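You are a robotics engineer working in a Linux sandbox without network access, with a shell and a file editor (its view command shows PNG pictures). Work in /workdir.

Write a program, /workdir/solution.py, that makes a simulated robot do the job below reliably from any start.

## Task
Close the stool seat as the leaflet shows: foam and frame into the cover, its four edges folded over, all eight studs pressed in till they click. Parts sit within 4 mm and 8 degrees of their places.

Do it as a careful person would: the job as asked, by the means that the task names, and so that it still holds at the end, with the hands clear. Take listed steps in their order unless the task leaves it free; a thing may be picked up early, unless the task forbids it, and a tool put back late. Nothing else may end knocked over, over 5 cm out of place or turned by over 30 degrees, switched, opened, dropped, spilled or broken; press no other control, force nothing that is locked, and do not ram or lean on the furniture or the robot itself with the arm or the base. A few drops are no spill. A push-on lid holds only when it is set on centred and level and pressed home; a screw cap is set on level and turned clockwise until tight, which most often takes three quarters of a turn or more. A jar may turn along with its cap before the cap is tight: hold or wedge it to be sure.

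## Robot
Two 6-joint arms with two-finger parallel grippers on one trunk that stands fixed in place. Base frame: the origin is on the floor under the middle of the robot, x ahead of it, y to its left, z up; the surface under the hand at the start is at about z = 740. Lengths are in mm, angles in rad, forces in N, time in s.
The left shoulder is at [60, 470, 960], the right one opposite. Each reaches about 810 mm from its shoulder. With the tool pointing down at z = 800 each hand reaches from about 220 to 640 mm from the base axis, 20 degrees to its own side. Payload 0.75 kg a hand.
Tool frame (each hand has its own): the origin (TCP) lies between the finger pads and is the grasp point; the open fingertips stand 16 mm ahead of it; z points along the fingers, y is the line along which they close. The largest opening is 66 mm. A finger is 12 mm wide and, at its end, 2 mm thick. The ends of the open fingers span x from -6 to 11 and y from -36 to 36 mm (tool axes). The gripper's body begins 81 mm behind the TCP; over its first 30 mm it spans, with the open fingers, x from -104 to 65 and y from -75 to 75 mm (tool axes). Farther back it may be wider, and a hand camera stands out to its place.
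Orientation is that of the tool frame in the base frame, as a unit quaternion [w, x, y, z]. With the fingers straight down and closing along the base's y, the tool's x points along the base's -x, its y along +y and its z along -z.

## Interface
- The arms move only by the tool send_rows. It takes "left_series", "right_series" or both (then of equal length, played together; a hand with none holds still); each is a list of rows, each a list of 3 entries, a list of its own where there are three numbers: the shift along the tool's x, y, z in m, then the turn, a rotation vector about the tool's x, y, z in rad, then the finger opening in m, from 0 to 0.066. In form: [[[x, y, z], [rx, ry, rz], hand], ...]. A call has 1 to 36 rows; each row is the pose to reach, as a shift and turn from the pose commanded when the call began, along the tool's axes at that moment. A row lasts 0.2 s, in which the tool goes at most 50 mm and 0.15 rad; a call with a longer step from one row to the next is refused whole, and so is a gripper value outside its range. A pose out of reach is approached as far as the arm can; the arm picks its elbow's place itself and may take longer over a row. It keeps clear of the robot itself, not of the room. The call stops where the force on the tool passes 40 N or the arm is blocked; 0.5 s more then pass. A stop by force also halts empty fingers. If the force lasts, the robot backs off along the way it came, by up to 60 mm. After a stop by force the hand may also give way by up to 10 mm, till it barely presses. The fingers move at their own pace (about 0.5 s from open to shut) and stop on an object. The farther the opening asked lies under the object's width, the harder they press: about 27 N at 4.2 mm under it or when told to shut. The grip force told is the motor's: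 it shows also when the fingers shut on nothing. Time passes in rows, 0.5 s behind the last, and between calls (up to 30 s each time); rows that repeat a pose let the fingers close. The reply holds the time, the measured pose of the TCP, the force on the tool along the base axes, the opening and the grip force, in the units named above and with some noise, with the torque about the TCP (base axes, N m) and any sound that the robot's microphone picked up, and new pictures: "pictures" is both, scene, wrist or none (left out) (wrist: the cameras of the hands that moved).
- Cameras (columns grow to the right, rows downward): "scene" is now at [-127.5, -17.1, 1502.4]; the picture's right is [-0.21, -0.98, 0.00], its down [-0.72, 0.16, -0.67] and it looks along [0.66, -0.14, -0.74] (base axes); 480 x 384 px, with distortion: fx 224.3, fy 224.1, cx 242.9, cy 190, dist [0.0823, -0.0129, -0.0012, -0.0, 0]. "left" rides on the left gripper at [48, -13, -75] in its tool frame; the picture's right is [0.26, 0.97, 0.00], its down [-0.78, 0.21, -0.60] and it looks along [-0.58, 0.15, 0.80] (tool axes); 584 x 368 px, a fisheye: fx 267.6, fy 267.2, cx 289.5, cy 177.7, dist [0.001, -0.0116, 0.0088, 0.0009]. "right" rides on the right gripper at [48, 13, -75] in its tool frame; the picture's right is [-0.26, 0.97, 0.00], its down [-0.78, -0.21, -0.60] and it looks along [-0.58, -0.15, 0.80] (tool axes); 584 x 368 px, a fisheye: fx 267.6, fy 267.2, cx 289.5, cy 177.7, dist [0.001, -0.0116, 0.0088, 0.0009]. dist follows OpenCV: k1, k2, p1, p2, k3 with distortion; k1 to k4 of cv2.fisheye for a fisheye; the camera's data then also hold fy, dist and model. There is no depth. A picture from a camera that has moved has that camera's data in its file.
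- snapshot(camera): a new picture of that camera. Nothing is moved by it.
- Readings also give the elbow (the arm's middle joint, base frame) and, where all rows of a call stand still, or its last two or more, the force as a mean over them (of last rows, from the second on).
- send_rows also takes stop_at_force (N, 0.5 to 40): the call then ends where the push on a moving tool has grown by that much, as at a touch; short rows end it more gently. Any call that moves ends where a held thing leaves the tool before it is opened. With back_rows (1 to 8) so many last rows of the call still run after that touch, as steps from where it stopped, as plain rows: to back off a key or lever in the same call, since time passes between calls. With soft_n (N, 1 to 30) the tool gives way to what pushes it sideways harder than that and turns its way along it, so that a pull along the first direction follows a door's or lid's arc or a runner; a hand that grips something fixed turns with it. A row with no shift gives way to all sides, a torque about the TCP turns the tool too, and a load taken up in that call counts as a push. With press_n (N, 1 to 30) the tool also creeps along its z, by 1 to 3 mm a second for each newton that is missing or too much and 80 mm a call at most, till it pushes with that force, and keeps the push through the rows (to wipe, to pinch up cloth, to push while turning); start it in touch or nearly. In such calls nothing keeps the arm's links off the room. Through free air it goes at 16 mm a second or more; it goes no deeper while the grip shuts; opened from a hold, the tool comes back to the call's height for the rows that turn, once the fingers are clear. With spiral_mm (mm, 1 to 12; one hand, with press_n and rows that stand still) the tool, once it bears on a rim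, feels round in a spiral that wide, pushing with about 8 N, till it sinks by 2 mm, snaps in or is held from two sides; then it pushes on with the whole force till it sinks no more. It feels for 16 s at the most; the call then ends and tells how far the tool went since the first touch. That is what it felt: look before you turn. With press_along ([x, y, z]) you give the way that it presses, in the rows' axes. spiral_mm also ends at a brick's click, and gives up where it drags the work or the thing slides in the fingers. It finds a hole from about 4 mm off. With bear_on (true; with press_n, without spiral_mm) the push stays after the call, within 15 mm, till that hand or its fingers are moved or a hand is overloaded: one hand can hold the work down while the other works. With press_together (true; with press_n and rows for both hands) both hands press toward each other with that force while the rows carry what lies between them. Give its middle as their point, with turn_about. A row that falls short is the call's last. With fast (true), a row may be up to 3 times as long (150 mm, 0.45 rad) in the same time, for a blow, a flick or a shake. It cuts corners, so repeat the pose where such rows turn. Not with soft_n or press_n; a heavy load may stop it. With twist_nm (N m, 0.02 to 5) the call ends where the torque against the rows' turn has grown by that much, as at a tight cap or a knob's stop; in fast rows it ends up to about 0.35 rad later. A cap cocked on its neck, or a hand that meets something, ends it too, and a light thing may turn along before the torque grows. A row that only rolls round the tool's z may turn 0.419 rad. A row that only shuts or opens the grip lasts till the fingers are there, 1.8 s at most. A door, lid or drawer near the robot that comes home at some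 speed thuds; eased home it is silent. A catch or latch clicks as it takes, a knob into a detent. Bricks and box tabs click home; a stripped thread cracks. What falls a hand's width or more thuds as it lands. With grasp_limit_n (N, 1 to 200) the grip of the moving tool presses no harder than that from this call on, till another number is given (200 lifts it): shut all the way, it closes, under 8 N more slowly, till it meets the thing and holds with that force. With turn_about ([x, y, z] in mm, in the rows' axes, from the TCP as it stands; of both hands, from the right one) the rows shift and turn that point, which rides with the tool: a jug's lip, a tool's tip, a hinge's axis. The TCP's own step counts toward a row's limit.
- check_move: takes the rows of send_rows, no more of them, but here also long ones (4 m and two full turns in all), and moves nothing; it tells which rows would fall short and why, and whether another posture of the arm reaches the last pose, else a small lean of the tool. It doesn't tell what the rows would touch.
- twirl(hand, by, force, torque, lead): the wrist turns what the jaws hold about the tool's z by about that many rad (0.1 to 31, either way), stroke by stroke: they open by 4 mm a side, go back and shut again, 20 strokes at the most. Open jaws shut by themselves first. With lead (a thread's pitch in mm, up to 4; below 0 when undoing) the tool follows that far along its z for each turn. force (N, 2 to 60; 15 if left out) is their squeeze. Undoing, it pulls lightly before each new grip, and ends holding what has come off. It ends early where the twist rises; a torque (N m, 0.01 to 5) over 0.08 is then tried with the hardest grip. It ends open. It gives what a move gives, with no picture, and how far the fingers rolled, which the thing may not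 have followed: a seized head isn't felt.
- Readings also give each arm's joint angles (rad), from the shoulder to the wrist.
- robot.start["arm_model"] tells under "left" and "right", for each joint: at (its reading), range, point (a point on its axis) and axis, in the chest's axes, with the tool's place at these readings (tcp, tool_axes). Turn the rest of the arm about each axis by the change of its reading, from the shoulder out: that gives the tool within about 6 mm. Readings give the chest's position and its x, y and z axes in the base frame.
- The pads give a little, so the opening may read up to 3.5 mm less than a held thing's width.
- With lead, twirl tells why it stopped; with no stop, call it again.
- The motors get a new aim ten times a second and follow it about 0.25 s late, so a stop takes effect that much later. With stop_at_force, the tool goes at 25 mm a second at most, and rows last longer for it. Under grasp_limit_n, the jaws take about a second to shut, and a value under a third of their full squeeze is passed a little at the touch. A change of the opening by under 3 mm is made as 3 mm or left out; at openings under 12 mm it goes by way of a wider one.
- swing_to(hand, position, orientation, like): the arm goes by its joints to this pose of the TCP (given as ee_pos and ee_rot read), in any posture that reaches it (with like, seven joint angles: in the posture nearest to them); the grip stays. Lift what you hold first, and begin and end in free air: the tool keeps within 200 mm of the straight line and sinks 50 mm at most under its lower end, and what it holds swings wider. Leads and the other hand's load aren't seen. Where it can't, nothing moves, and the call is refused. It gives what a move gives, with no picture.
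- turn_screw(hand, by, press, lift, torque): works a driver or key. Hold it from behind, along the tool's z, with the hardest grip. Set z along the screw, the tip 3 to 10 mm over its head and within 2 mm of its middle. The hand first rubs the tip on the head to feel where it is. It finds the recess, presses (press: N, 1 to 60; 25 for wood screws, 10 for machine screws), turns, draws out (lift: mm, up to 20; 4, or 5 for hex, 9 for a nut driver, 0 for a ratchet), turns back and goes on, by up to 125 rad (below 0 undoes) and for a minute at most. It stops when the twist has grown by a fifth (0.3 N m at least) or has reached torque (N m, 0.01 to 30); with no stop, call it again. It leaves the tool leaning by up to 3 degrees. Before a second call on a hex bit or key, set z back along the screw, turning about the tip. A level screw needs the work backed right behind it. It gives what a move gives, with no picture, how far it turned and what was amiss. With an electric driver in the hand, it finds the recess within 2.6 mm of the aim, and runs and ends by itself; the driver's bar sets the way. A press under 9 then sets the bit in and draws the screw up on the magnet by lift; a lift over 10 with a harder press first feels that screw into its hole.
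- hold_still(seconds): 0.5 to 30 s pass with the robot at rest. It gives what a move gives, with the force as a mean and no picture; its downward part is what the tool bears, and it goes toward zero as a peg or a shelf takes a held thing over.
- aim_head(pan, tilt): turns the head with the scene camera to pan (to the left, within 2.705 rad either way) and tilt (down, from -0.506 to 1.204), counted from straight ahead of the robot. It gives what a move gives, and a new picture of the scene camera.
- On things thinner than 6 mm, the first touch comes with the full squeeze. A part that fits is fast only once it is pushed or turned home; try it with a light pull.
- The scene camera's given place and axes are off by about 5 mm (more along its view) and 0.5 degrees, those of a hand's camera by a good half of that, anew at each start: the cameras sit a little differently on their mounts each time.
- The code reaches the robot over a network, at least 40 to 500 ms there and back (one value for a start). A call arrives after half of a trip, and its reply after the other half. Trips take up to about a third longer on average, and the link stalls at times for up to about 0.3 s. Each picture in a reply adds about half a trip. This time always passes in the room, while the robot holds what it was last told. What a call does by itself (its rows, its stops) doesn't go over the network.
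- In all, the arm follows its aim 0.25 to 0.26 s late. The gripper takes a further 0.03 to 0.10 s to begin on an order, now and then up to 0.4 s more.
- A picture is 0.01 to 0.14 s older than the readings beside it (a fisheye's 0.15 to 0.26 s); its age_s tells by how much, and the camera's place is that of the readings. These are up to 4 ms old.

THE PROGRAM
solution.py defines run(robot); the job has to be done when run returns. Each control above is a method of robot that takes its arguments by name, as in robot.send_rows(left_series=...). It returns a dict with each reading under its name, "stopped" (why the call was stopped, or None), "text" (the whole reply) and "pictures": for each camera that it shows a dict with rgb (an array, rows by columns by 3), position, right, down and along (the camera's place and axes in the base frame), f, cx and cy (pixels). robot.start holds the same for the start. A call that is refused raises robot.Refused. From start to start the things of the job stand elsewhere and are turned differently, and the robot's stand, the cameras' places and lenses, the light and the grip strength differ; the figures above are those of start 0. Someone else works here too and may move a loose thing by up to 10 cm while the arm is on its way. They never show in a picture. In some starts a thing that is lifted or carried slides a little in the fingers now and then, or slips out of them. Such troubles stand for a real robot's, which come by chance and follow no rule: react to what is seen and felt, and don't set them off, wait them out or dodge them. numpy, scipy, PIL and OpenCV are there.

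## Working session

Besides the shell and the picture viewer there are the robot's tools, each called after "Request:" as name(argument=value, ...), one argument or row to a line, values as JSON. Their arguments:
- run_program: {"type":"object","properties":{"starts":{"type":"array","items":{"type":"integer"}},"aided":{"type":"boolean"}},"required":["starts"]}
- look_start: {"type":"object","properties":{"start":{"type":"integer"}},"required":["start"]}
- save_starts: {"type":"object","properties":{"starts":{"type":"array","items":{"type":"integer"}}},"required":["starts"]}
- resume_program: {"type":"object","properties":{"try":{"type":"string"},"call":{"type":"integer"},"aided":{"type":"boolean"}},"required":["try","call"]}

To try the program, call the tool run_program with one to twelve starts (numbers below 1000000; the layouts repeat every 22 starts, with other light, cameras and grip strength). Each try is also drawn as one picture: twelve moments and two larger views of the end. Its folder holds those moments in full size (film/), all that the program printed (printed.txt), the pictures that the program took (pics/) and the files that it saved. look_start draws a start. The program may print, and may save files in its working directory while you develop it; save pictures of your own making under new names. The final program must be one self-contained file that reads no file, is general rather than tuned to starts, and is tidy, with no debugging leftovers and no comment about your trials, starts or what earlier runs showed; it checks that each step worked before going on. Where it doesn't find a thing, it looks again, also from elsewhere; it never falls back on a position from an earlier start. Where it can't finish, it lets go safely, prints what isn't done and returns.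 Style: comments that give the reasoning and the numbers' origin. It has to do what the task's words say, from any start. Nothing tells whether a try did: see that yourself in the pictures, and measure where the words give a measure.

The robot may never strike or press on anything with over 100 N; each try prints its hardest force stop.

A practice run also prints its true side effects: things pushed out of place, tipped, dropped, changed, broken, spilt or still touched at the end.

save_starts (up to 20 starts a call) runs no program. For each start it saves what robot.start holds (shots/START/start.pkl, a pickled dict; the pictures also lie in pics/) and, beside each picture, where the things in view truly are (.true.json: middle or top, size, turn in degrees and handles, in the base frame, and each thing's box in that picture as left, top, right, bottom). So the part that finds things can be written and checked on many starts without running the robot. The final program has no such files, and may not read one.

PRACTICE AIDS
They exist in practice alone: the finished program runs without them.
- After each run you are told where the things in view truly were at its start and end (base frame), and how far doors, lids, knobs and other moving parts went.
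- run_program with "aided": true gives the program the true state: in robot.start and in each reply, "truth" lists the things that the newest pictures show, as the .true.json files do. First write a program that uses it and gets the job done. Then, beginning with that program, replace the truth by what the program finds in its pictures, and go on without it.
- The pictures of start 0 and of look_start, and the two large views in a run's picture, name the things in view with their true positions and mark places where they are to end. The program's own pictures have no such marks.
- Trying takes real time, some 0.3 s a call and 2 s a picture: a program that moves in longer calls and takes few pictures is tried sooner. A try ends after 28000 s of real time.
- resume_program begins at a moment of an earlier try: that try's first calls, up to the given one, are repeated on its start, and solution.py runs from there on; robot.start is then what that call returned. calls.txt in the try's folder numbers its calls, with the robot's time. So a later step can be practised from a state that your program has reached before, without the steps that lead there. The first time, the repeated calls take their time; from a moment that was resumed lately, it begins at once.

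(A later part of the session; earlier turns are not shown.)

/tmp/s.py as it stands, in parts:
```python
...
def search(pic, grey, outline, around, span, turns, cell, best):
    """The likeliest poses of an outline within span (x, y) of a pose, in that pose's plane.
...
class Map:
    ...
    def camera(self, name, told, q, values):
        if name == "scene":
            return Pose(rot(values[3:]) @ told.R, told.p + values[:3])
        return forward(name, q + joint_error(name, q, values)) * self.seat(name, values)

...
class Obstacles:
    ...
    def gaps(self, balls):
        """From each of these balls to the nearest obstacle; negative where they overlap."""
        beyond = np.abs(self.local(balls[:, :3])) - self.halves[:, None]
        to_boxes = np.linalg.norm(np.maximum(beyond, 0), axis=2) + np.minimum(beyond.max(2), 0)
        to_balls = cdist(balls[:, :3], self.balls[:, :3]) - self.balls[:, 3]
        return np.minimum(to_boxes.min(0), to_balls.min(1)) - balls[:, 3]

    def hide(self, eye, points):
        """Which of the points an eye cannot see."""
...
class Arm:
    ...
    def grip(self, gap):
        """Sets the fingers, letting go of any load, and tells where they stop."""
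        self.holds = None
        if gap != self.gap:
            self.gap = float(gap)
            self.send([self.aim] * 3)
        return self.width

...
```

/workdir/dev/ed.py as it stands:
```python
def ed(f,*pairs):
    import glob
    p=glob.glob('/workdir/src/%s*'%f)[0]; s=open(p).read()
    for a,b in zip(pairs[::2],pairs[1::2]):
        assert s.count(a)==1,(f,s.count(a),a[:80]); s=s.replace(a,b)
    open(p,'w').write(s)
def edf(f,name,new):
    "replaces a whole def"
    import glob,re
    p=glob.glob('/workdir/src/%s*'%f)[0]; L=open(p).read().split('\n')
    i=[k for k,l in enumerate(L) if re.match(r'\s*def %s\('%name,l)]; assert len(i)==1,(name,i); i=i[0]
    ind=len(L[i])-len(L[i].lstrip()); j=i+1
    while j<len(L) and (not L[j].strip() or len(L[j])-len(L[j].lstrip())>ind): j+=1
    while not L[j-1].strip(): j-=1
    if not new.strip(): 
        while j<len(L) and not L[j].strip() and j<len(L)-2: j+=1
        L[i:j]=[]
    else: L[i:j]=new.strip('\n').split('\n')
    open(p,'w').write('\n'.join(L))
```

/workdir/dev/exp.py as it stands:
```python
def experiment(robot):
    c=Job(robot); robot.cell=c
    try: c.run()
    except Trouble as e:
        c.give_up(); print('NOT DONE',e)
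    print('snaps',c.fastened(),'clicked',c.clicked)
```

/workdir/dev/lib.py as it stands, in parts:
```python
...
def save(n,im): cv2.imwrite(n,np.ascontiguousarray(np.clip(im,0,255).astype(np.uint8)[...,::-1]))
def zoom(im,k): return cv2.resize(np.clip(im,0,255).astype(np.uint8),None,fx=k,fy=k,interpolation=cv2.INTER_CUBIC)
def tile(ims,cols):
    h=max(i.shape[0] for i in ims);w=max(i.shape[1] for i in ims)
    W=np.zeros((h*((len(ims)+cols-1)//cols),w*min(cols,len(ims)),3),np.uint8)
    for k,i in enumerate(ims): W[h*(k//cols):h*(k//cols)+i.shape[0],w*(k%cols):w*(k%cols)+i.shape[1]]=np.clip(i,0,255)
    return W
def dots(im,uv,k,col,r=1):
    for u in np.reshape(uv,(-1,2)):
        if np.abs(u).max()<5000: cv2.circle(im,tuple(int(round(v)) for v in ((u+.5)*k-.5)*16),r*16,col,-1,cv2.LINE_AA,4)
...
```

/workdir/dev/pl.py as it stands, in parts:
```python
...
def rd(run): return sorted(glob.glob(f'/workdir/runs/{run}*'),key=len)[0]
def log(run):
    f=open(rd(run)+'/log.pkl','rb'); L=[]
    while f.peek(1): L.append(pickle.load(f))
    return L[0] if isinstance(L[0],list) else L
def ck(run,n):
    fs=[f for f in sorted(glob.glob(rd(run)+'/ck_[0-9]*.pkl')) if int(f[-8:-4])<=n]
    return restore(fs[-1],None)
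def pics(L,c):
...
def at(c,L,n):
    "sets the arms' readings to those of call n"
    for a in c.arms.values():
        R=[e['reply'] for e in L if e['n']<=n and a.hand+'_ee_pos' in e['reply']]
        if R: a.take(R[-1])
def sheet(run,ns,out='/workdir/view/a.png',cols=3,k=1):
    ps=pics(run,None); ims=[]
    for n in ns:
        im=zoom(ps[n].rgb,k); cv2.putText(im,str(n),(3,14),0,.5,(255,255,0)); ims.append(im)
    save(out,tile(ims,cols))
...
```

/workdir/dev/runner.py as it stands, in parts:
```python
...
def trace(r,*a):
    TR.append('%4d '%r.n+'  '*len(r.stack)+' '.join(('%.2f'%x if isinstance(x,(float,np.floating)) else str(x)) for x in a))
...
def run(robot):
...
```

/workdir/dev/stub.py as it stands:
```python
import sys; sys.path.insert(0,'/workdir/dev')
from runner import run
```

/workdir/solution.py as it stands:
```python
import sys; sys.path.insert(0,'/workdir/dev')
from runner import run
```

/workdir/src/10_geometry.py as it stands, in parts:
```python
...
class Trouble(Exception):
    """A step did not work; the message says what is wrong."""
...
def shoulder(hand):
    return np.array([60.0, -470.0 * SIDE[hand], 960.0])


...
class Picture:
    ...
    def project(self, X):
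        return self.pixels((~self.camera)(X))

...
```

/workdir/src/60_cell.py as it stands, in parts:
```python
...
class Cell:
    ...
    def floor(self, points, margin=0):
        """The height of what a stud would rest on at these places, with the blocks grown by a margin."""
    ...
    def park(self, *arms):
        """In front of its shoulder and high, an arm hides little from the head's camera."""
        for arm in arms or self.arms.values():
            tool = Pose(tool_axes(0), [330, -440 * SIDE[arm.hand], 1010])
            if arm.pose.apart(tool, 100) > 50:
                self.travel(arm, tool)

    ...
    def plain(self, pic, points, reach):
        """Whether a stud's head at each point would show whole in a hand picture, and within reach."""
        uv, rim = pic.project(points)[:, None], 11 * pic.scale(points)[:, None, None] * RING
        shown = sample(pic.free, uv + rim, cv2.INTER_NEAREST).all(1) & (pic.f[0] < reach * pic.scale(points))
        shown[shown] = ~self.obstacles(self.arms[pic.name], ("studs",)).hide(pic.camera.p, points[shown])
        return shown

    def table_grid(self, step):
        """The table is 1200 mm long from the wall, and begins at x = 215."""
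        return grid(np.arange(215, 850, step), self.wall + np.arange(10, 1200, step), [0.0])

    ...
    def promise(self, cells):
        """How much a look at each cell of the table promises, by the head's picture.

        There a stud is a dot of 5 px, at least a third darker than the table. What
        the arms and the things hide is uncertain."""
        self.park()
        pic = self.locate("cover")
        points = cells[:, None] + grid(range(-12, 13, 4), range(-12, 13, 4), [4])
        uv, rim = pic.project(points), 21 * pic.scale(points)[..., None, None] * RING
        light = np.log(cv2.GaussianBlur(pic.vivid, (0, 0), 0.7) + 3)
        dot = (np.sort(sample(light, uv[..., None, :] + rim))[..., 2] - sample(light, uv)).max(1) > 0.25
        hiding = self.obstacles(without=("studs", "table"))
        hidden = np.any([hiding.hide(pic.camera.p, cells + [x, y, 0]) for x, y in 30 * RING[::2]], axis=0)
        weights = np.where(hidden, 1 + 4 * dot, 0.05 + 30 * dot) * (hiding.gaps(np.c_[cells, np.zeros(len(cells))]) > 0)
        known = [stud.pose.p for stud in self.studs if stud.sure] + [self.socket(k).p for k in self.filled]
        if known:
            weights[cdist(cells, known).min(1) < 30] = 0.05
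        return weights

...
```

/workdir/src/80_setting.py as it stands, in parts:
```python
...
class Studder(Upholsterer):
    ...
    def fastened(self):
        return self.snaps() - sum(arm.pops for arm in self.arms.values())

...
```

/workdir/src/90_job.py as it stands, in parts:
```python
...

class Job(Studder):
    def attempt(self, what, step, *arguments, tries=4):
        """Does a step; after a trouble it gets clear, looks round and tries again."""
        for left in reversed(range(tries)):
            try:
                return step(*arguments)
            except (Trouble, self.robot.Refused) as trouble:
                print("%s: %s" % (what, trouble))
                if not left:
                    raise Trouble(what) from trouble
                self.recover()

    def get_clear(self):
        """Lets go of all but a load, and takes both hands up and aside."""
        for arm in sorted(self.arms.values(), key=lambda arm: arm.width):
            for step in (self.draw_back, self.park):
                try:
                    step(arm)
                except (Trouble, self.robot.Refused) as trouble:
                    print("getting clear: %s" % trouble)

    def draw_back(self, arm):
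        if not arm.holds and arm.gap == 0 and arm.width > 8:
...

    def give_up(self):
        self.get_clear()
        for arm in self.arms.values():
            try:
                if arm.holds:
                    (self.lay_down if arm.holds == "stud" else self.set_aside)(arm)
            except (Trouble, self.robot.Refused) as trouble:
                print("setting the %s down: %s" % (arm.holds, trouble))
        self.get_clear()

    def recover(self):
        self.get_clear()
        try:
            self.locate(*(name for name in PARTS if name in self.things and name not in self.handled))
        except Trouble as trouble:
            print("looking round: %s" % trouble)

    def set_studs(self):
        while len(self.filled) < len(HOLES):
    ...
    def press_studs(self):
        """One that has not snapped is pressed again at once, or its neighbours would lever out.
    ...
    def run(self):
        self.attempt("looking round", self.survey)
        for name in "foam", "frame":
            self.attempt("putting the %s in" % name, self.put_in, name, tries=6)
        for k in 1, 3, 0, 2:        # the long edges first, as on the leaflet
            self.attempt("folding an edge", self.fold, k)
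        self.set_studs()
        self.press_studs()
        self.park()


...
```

```bash
cd /workdir/dev; cat > t_sw.py <<'E'
from pl import *
L=log('067_start73'); c=ck('067_start73',521); ps=pics(L,c)
print([x for x in ps[523].truth if 'stud' in x['name']][-2:])
ims=[]
for n in (457,523,562):
    p=ps[n]; uv=p.project(np.array([567,111,750.])).astype(int)
    im=zoom(p.rgb[uv[1]-25:uv[1]+25,uv[0]-35:uv[0]+35],8); cv2.putText(im,str(n),(3,14),0,.5,(255,255,0)); ims.append(im)
for n in (532,539,545):
    im=zoom(ps[n].rgb,0.95); cv2.putText(im,str(n),(3,14),0,.5,(255,255,0)); 
    uv=ps[n].project(np.array([[567,111,750.]])); print(n,uv); dots(im,uv,0.95,(255,0,0)); 
    big=np.zeros_like(ims[0]); big[:im.shape[0],:im.shape[1]]=im; ims.append(big)
save('/workdir/view/a.png',tile(ims,3))
E
python3 t_sw.py
```

```text
[{'name': 'stud block', 'centre': [556.0, -370.0, 752.0], 'size': [180.0, 40.0, 24.0], 'yaw': -87.0, 'tilt': 0, 'foot_top_z': [740.0, 764.0]}, {'name': 'stud block', 'centre': [546.0, 300.0, 752.0], 'size': [180.0, 40.0, 24.0], 'yaw': -90.0, 'tilt': 0, 'foot_top_z': [740.0, 764.0]}]
532 [[378.34 185.97]]
539 [[584.28 153.24]]
545 [[268.19 299.33]]
```

View /workdir/view/a.png

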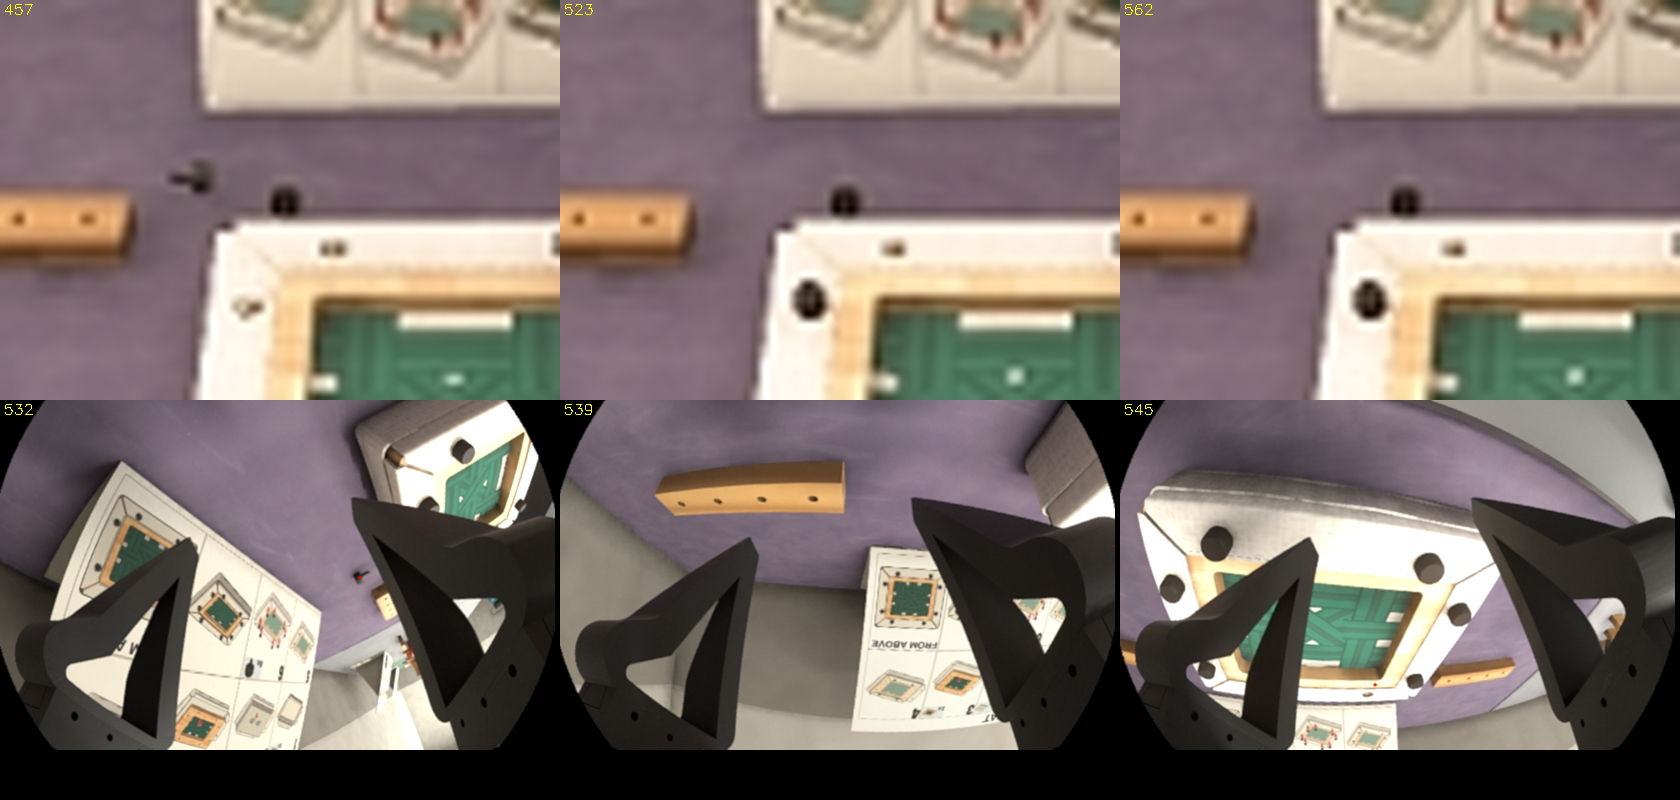

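```bash
cd /workdir/dev; cat > t_sw.py <<'E'
from pl import *
L=log('067_start73'); c=ck('067_start73',521); ps=pics(L,c)
at(c,L,523)
c.park=lambda *a:None
c.locate=lambda *a:ps[523]
points = c.table_grid(26.0)
points[:, 2] = c.floor(points) + 12
w=c.promise(points)
reach = cdist(points, [shoulder(hand) for hand in SIDE]).min(1)
w=w* np.where(points[:, 0] > 400, 1, 0.2) * np.where(reach < 800, 1, 0.05)
d=np.linalg.norm(points[:,:2]-[567,111],axis=1)
print('total',w.sum(), 'sought',np.round(c.sought))
for i in np.argsort(d)[:6]: print(points[i],w[i])
print('top'); 
for i in np.argsort(-w)[:25]: print(points[i],w[i])
for n in ps:
    if 524<=n<=556:
        at(c,L,n); p=ps[n]
        print(n,p.name,np.round(p.camera.p),np.linalg.norm(p.camera.p-[567,111,750]).round(),c.plain(p,np.array([[567,111,752.]]),300), c.plain(p,points[np.argsort(d)[:4]],300))
E
python3 t_sw.py
```

```text
total 683.2049999999999 sought [[595. 221. 759.]
 [273.  71. 814.]]
[579. 120. 752.] 5.0
[553. 120. 752.] 5.0
[579.  94. 752.] 5.0
[553.  94. 752.] 5.0
[579. 146. 752.] 1.0
[553. 146. 752.] 1.0
top
[553. 562. 752.] 30.05
[579. 562. 752.] 30.05
[527. 562. 752.] 30.05
[501. 562. 752.] 30.05
[475. 562. 752.] 30.05
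[475.  94. 820.] 30.05
[449. -88. 820.] 30.05
[449. 562. 752.] 30.05
[657. 562. 752.] 30.05
[423. 562. 752.] 30.05
[709. 562. 752.] 30.05
[397. 120. 820.] 6.010000000000001
[397. 562. 752.] 6.010000000000001
[319. 562. 752.] 6.010000000000001
[293. 562. 752.] 6.010000000000001
[293.  94. 820.] 6.010000000000001
[345. 562. 752.] 6.010000000000001
[371. 562. 752.] 6.010000000000001
[501. 120. 752.] 5.0
[501. 146. 752.] 5.0
[ 501. -140.  752.] 5.0
[423.  68. 798.] 5.0
[ 501. -114.  752.] 5.0
[475. 146. 752.] 5.0
[527. -88. 752.] 5.0
526 left [550. 378. 866.] 291.0 [False] [False False False False]
528 left [402. 153. 927.] 245.0 [False] [False False False False]
532 right [ 567. -274.  937.] 428.0 [False] [False False False False]
535 left [ 321.  160. 1017.] 367.0 [False] [False False False False]
537 left [497. 204. 946.] 228.0 [False] [False  True False False]
539 right [ 386. -273.  884.] 445.0 [False] [False False False False]
541 left [558. 404. 900.] 329.0 [False] [False False False False]
543 left [367. 412. 900.] 391.0 [False] [False False False False]
545 right [184.  -7. 944.] 445.0 [False] [False False False False]
547 right [ 506. -466.  928.] 607.0 [False] [False False False False]
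549 left [401. 228. 909.] 258.0 [False] [False False False False]
552 right [ 593. -187.  882.] 327.0 [False] [False False False False]
554 right [ 595. -500.  874.] 624.0 [False] [False False False False]
556 right [ 551. -407.  903.] 540.0 [False] [False False False False]
```

```bash
cd /workdir/dev; cat > t_sw2.py <<'E'
from pl import *
import re
def share(run):
    L=log(run); tr=open(rd(run)+'/trace.txt').read().splitlines(); out=[]
    for i,l in enumerate(tr):
        if re.search(r'\bsweep \d',l):
            n=int(next(x for x in tr[i:] if 'locate ->' in x).split()[0])
            cks=[f for f in sorted(glob.glob(rd(run)+'/ck_[0-9]*.pkl'))]
            try: c=ck(run,max(n,int(cks[1][-8:-4])))
            except Exception as e: continue
            e=[e for e in L if e['n']==n]
            ps=pics(e,c); at(c,L,n)
            if n not in ps: continue
            if n<70: c.studs=[]
            c.park=lambda *a:None; c.locate=lambda *a:ps[n]
            points=c.table_grid(26.0); points[:,2]=c.floor(points)+12
            reach = cdist(points, [shoulder(hand) for hand in SIDE]).min(1)
            w=c.promise(points)*np.where(points[:, 0] > 400, 1, 0.2) * np.where(reach < 800, 1, 0.05)
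            T=np.array([x['centre'] for x in ps[n].truth if x['name'].startswith('stud') and 'block' not in x['name'] and x['centre'][2]<795]).reshape(-1,3)
            if len(T):
                d=cdist(points[:,:2],T[:,:2]); out.append((n,int(w.sum()),[int(w[d[:,j]<26].sum()) for j in range(len(T))]))
    return out
for s in range(68,80): print(s,share(f'067_start{s}'))
E
python3 t_sw2.py 2>&1 | tail -14
python3 - <<'E'
import sys; sys.path.insert(0,'/workdir/dev')
from ed import *
ed('60','''        hidden = np.any([hiding.hide(pic.camera.p, cells + [x, y, 0]) for x, y in 30 * RING[::2]], axis=0)
        weights = np.where(hidden, 1 + 4 * dot, 0.05 + 30 * dot) * (hiding.gaps(np.c_[cells, np.zeros(len(cells))]) > 0)
''','''        hidden = np.mean([hiding.hide(pic.camera.p, cells + [x, y, 0]) for x, y in 30 * RING[::2]], axis=0)
        dot &= cells[:, 1] < self.wall + 1165       # the dark gap at the table's end is none
        weights = np.where(hidden > 0, 1, 0.05) + np.where(hidden > 0.5, 4, 30) * dot
        weights *= hiding.gaps(np.c_[cells, np.zeros(len(cells))]) > 0
''')
E
python3 t_sw2.py 2>&1 | tail -14
```

```text
68 []
69 []
70 []
71 []
72 []
73 []
74 []
75 []
76 []
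77 []
78 []
79 []
68 []
69 []
70 []
71 []
72 []
73 []
74 []
75 []
76 []
77 []
78 []
79 []
```

```bash
cd /workdir/dev; grep -n "sweep" ../runs/067_start73/trace.txt | head; python3 - <<'E'
from pl import *
L=log('067_start73'); e=[e for e in L if e['n']==523]; print([ (x['name'],x['centre']) for x in e[0]['reply']['truth']])
E
grep -n "def restore" -A14 runner.py; head -20 runner.py
```

```text
14:  45   sweep 8 8
307: 464     sweep 1 14
351: 521     sweep 1 14
393: 561     sweep 1 14
[('sewn seat cover', [378.0, 0.0, 764.0]), ('cored foam cushion', [380.0, 1.0, 764.0]), ('webbed stool frame', [377.0, -1.0, 794.0]), ('seat stud', [275.0, -69.0, 807.0]), ('seat stud', [436.0, 116.0, 807.0]), ('seat stud', [320.0, 117.0, 807.0]), ('seat stud', [567.0, 111.0, 750.0]), ('seat stud', [434.0, -118.0, 807.0]), ('seat stud', [478.0, -72.0, 807.0]), ('seat stud', [318.0, -117.0, 807.0]), ('seat stud', [276.0, 70.0, 807.0]), ('stud block', [556.0, -370.0, 752.0]), ('stud block', [546.0, 300.0, 752.0]), ('left cover edge', [379.0, 128.0, 803.0]), ('right cover edge', [377.0, -127.0, 803.0]), ('notched rail', [418.0, 785.0, 764.0])]
28:def restore(path,robot):
29-    cell,n=pickle.load(open(path,'rb')); cell.robot=robot
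30-    if robot is not None: robot.n=n; robot.cell=cell
31-    for a in cell.arms.values(): a.robot=robot; a.trials=getattr(a,"trials",0); a.pops=getattr(a,"pops",0)
32-    if not hasattr(cell,"handled"): cell.handled=set()
33-    for k in "sought","tried":
34-        if not hasattr(cell,k): setattr(cell,k,[])
35-    return cell
36-def P(p): return '(%.1f %.1f %.1f y%.1f t%.1f)'%(*p.p,p.yaw/DEG,p.tilt/DEG)
37-LONG={'cover':'sewn seat cover','foam':'cored foam cushion','frame':'webbed stool frame'}
38-def T(r,name):
39-    t=r.truth.get(LONG.get(name,name)); return '' if not t else 'T(%g %g %g y%g t%g)'%(*t['centre'],t['yaw'],t['tilt'])
40-def TS(r,p,d=40): return ' '.join('T(%g %g %g t%g)'%(*t['centre'],t['tilt']) for t in r.studs if np.linalg.norm(np.array(t['centre'][:2])-p[:2])<d)
41-def F(f): return 'None' if not f else 'n%d/%d s%.2f %s'%(f.count,len(f.seen),f.share,P(f.pose))
42-def short(x):
# dev wrapper: logs all calls, keeps checkpoints; experiments live in /workdir/dev/exp.py
import sys,os,time,traceback,types,functools; sys.path.insert(0,'/workdir/dev')
import lib
from lib import *
TR=[]   # trace lines
class Rec:
    def __init__(s,robot): s.r=robot; s.start=robot.start; s.Refused=robot.Refused; s.log=open('log.pkl','wb'); s.pics=0; s.n=0; s.stack=[]; s.truth={}; s.studs=[]; s.cell=None; s.note(robot.start)
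    def note(s,r):
        T=[t for t in (r.get('truth') or []) if isinstance(t,dict) and 'name' in t]
        for t in T: s.truth[t['name']]=t
        if T: s.studs=[t for t in T if t['name']=='seat stud']
    def __getattr__(s,name):
        f=getattr(s.r,name)
        def call(**k):
            r=f(**k); s.n+=1; s.note(r)
            pickle.dump(dict(n=s.n,call=name,args=k,reply=r,tag='/'.join(s.stack),aims={h:a.aim.copy() for h,a in s.cell.arms.items()} if s.cell else None),s.log); s.pics+=len(r.get('pictures') or {})
            if r.get('heard') or r.get('stopped'): trace(s,'!! heard',r.get('heard'),'stopped',r.get('stopped'),'/'.join(s.stack))
            return r
        return call
def trace(r,*a):
```

```bash
cd /workdir/dev; sed -i "s/x\['name'\].startswith('stud') and 'block' not in x\['name'\]/x['name']=='seat stud'/" t_sw2.py; echo NEW; python3 t_sw2.py 2>&1 | tail -14; cp ../src/60_cell.py /tmp/60_new.py; python3 - <<'E'
import sys; sys.path.insert(0,'/workdir/dev')
from ed import *
ed('60','''        hidden = np.mean([hiding.hide(pic.camera.p, cells + [x, y, 0]) for x, y in 30 * RING[::2]], axis=0)
        dot &= cells[:, 1] < self.wall + 1165       # the dark gap at the table's end is none
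        weights = np.where(hidden > 0, 1, 0.05) + np.where(hidden > 0.5, 4, 30) * dot
        weights *= hiding.gaps(np.c_[cells, np.zeros(len(cells))]) > 0
''','''        hidden = np.any([hiding.hide(pic.camera.p, cells + [x, y, 0]) for x, y in 30 * RING[::2]], axis=0)
        weights = np.where(hidden, 1 + 4 * dot, 0.05 + 30 * dot) * (hiding.gaps(np.c_[cells, np.zeros(len(cells))]) > 0)
''')
E
echo OLD; python3 t_sw2.py 2>&1 | tail -14; cp ../src/60_cell.py /tmp/60_old.py; cp /tmp/60_new.py ../src/60_cell.py
```

```text
NEW
68 [(45, 1170, [63, 31, 31]), (461, 595, [60])]
69 [(46, 1745, [61, 121, 122, 60, 60, 92, 61]), (516, 1137, [60])]
70 [(45, 1068, [60, 60, 60, 60, 31, 62, 62])]
71 [(45, 847, [63, 61, 61, 30, 60, 33, 90]), (536, 457, [30])]
72 [(46, 714, [62, 3, 60, 30, 91, 60, 60]), (533, 482, [30])]
73 [(46, 873, [120, 3, 60, 91, 61, 32]), (465, 549, [30, 124]), (523, 594, [124])]
74 [(45, 1271, [63, 122, 60, 61, 10, 91])]
75 [(46, 1992, [37, 33, 90, 30, 92, 61, 93]), (471, 1237, [32])]
76 [(46, 870, [60, 92, 6, 90, 30, 91])]
77 [(45, 1563, [120, 91, 93, 60, 31, 60])]
78 [(45, 1463, [60, 122, 120, 60, 60, 90, 122])]
79 [(45, 1440, [62, 60, 67, 30, 60, 60, 60, 90])]
OLD
68 [(45, 1091, [11, 31, 5]), (461, 669, [60])]
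69 [(46, 1540, [61, 95, 70, 60, 60, 66, 35]), (516, 1016, [60])]
70 [(45, 954, [60, 60, 60, 60, 31, 36, 10])]
71 [(45, 1008, [11, 35, 61, 30, 60, 7, 90]), (536, 750, [30])]
72 [(46, 640, [10, 3, 60, 30, 65, 60, 60]), (533, 456, [30])]
73 [(46, 927, [120, 3, 60, 65, 35, 6]), (465, 669, [30, 20]), (523, 683, [20])]
74 [(45, 1337, [11, 70, 60, 61, 10, 65])]
75 [(46, 1581, [11, 7, 90, 30, 40, 35, 15]), (471, 1239, [6])]
76 [(46, 1075, [60, 40, 6, 90, 30, 91])]
77 [(45, 1524, [120, 65, 15, 60, 31, 60])]
78 [(45, 1530, [60, 70, 120, 60, 60, 90, 70])]
79 [(45, 1468, [10, 60, 15, 30, 60, 60, 60, 90])]
```

```bash
cd /workdir/dev; cat exp_full.py; cat build.py; python3 - <<'E'
import sys; sys.path.insert(0,'/workdir/dev')
from ed import *
ed('90','''class Job(Studder):
    def attempt(self, what, step, *arguments, tries=4):
        """Does a step; after a trouble it gets clear, looks round and tries again."""
        for left in reversed(range(tries)):
            try:
                return step(*arguments)
            except (Trouble, self.robot.Refused) as trouble:
''','''class Job(Studder):
    """The leaflet's steps in their order, and what is done when one goes wrong."""

    @property
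    def troubles(self):
        """A ValueError comes from a fit or a choice that has nothing to work with."""
        return Trouble, self.robot.Refused, ValueError

    def attempt(self, what, step, *arguments, tries=4):
        """Does a step; after a trouble it gets clear, looks round and tries again."""
        for left in reversed(range(tries)):
            try:
                return step(*arguments)
            except self.troubles as trouble:
''',
'''                    step(arm)
                except (Trouble, self.robot.Refused) as trouble:
''','''                    step(arm)
                except self.troubles as trouble:
''',
'''    def give_up(self):
        self.get_clear()
''','''    def give_up(self):
        """Sets down what the hands hold, takes them clear, and tells what is not done."""
        self.get_clear()
''',
'''            except (Trouble, self.robot.Refused) as trouble:
                print("setting the %s down: %s" % (arm.holds, trouble))
        self.get_clear()
''','''            except self.troubles as trouble:
                print("setting the %s down: %s" % (arm.holds, trouble))
        self.get_clear()
        lacks = ["putting the %s in" % name for name in SEATS if name not in self.inside]
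        lacks += [text % count for text, count in (("folding %d of the edges", 4 - len(self.folded)),
                                                   ("setting %d of the studs", len(HOLES) - len(self.filled)),
                                                   ("pressing %d of the studs home", len(HOLES) - self.fastened()))
                  if count > 0]
        print("Not done: %s." % ", ".join(lacks or ["parking the hands"]))
''',
'''        except Trouble as trouble:
            print("looking round: %s" % trouble)
''','''        except self.troubles as trouble:
            print("looking round: %s" % trouble)
''',
'''        self.press_studs()
        self.park()
''','''        self.press_studs()
        self.attempt("parking the hands", self.park)
''',
'''    except Trouble as trouble:
        job.give_up()
        print("Not done: %s, and all after it." % trouble)
''','''    except Trouble as trouble:
        print("Giving up at %s." % trouble)
        job.give_up()
''')
E
cat ../src/90_job.py | head -70
```

```text
def experiment(robot):
    c=Job(robot); robot.cell=c
    try: c.run()
    except Trouble as e:
        c.give_up(); print('NOT DONE',e)
    print('snaps',c.fastened(),'clicked',c.clicked)
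# concatenates src/*.py into one file
import glob,sys
parts=[open(f).read().strip('\n') for f in sorted(glob.glob('/workdir/src/*.py'))]
s='\n\n\n'.join(parts)+'\n'
s=''.join(l for l in s.splitlines(True) if 'self.dbg' not in l)
open(sys.argv[1] if len(sys.argv)>1 else '/workdir/solution.py','w').write(s); print(s.count('\n'),'lines')
# ---------------------------------------------------------------- the job

class Job(Studder):
    """The leaflet's steps in their order, and what is done when one goes wrong."""

    @property
    def troubles(self):
        """A ValueError comes from a fit or a choice that has nothing to work with."""
        return Trouble, self.robot.Refused, ValueError

    def attempt(self, what, step, *arguments, tries=4):
        """Does a step; after a trouble it gets clear, looks round and tries again."""
        for left in reversed(range(tries)):
            try:
                return step(*arguments)
            except self.troubles as trouble:
                print("%s: %s" % (what, trouble))
                if not left:
                    raise Trouble(what) from trouble
                self.recover()

    def get_clear(self):
        """Lets go of all but a load, and takes both hands up and aside."""
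        for arm in sorted(self.arms.values(), key=lambda arm: arm.width):
            for step in (self.draw_back, self.park):
                try:
                    step(arm)
                except self.troubles as trouble:
                    print("getting clear: %s" % trouble)

    def draw_back(self, arm):
        if not arm.holds and arm.gap == 0 and arm.width > 8:
            arm.grip(min(arm.width + 16, 66))
        if arm.pose.p[2] < TABLE + 130:
            arm.go(arm.pose + 60 * UP, pace=8, free=False)
        arm.resync()

    def give_up(self):
        """Sets down what the hands hold, takes them clear, and tells what is not done."""
        self.get_clear()
        for arm in self.arms.values():
            try:
                if arm.holds:
                    (self.lay_down if arm.holds == "stud" else self.set_aside)(arm)
            except self.troubles as trouble:
                print("setting the %s down: %s" % (arm.holds, trouble))
        self.get_clear()
        lacks = ["putting the %s in" % name for name in SEATS if name not in self.inside]
        lacks += [text % count for text, count in (("folding %d of the edges", 4 - len(self.folded)),
                                                   ("setting %d of the studs", len(HOLES) - len(self.filled)),
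                                                   ("pressing %d of the studs home", len(HOLES) - self.fastened()))
                  if count > 0]
        print("Not done: %s." % ", ".join(lacks or ["parking the hands"]))

    def recover(self):
        self.get_clear()
        try:
            self.locate(*(name for name in PARTS if name in self.things and name not in self.handled))
        except self.troubles as trouble:
            print("looking round: %s" % trouble)

    def set_studs(self):
        while len(self.filled) < len(HOLES):
            self.attempt("setting a stud", self.set_stud, tries=12)
        self.studs = []

    def press_studs(self):
        """One that has not snapped is pressed again at once, or its neighbours would lever out.

        Which one has popped out cannot be heard, so after a pop all are pressed in turn."""
```

```bash
cd /workdir/dev; python3 - <<'E'
import sys; sys.path.insert(0,'/workdir/dev')
from ed import *
ed('90','''        while len(self.filled) < len(HOLES):
            self.attempt("setting a stud", self.set_stud, tries=12)
        self.studs = []
''','''        """A stud takes one round, and one more each time it has to be laid down for a better grip."""
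        for _ in range(6 * len(HOLES)):
            if len(self.filled) == len(HOLES):
                self.studs = []
                return
            self.attempt("setting a stud", self.set_stud, tries=12)
        raise Trouble("setting all studs")
''')
E
cat > exp_full.py <<'E'
def experiment(robot):
    c=Job(robot); robot.cell=c
    try: c.run()
    except Trouble as e:
        print('GIVING UP',e); c.give_up()
    print('snaps',c.fastened(),'clicked',c.clicked)
E
cp exp_full.py exp.py; cp stub.py ../solution.py; python3 -c "import lib; print('ok')"; df -h /workdir | tail -1; du -sh /workdir/runs
```

```text
ok
/dev/vda        252G   16G   66G  19% /
13G	/workdir/runs
```

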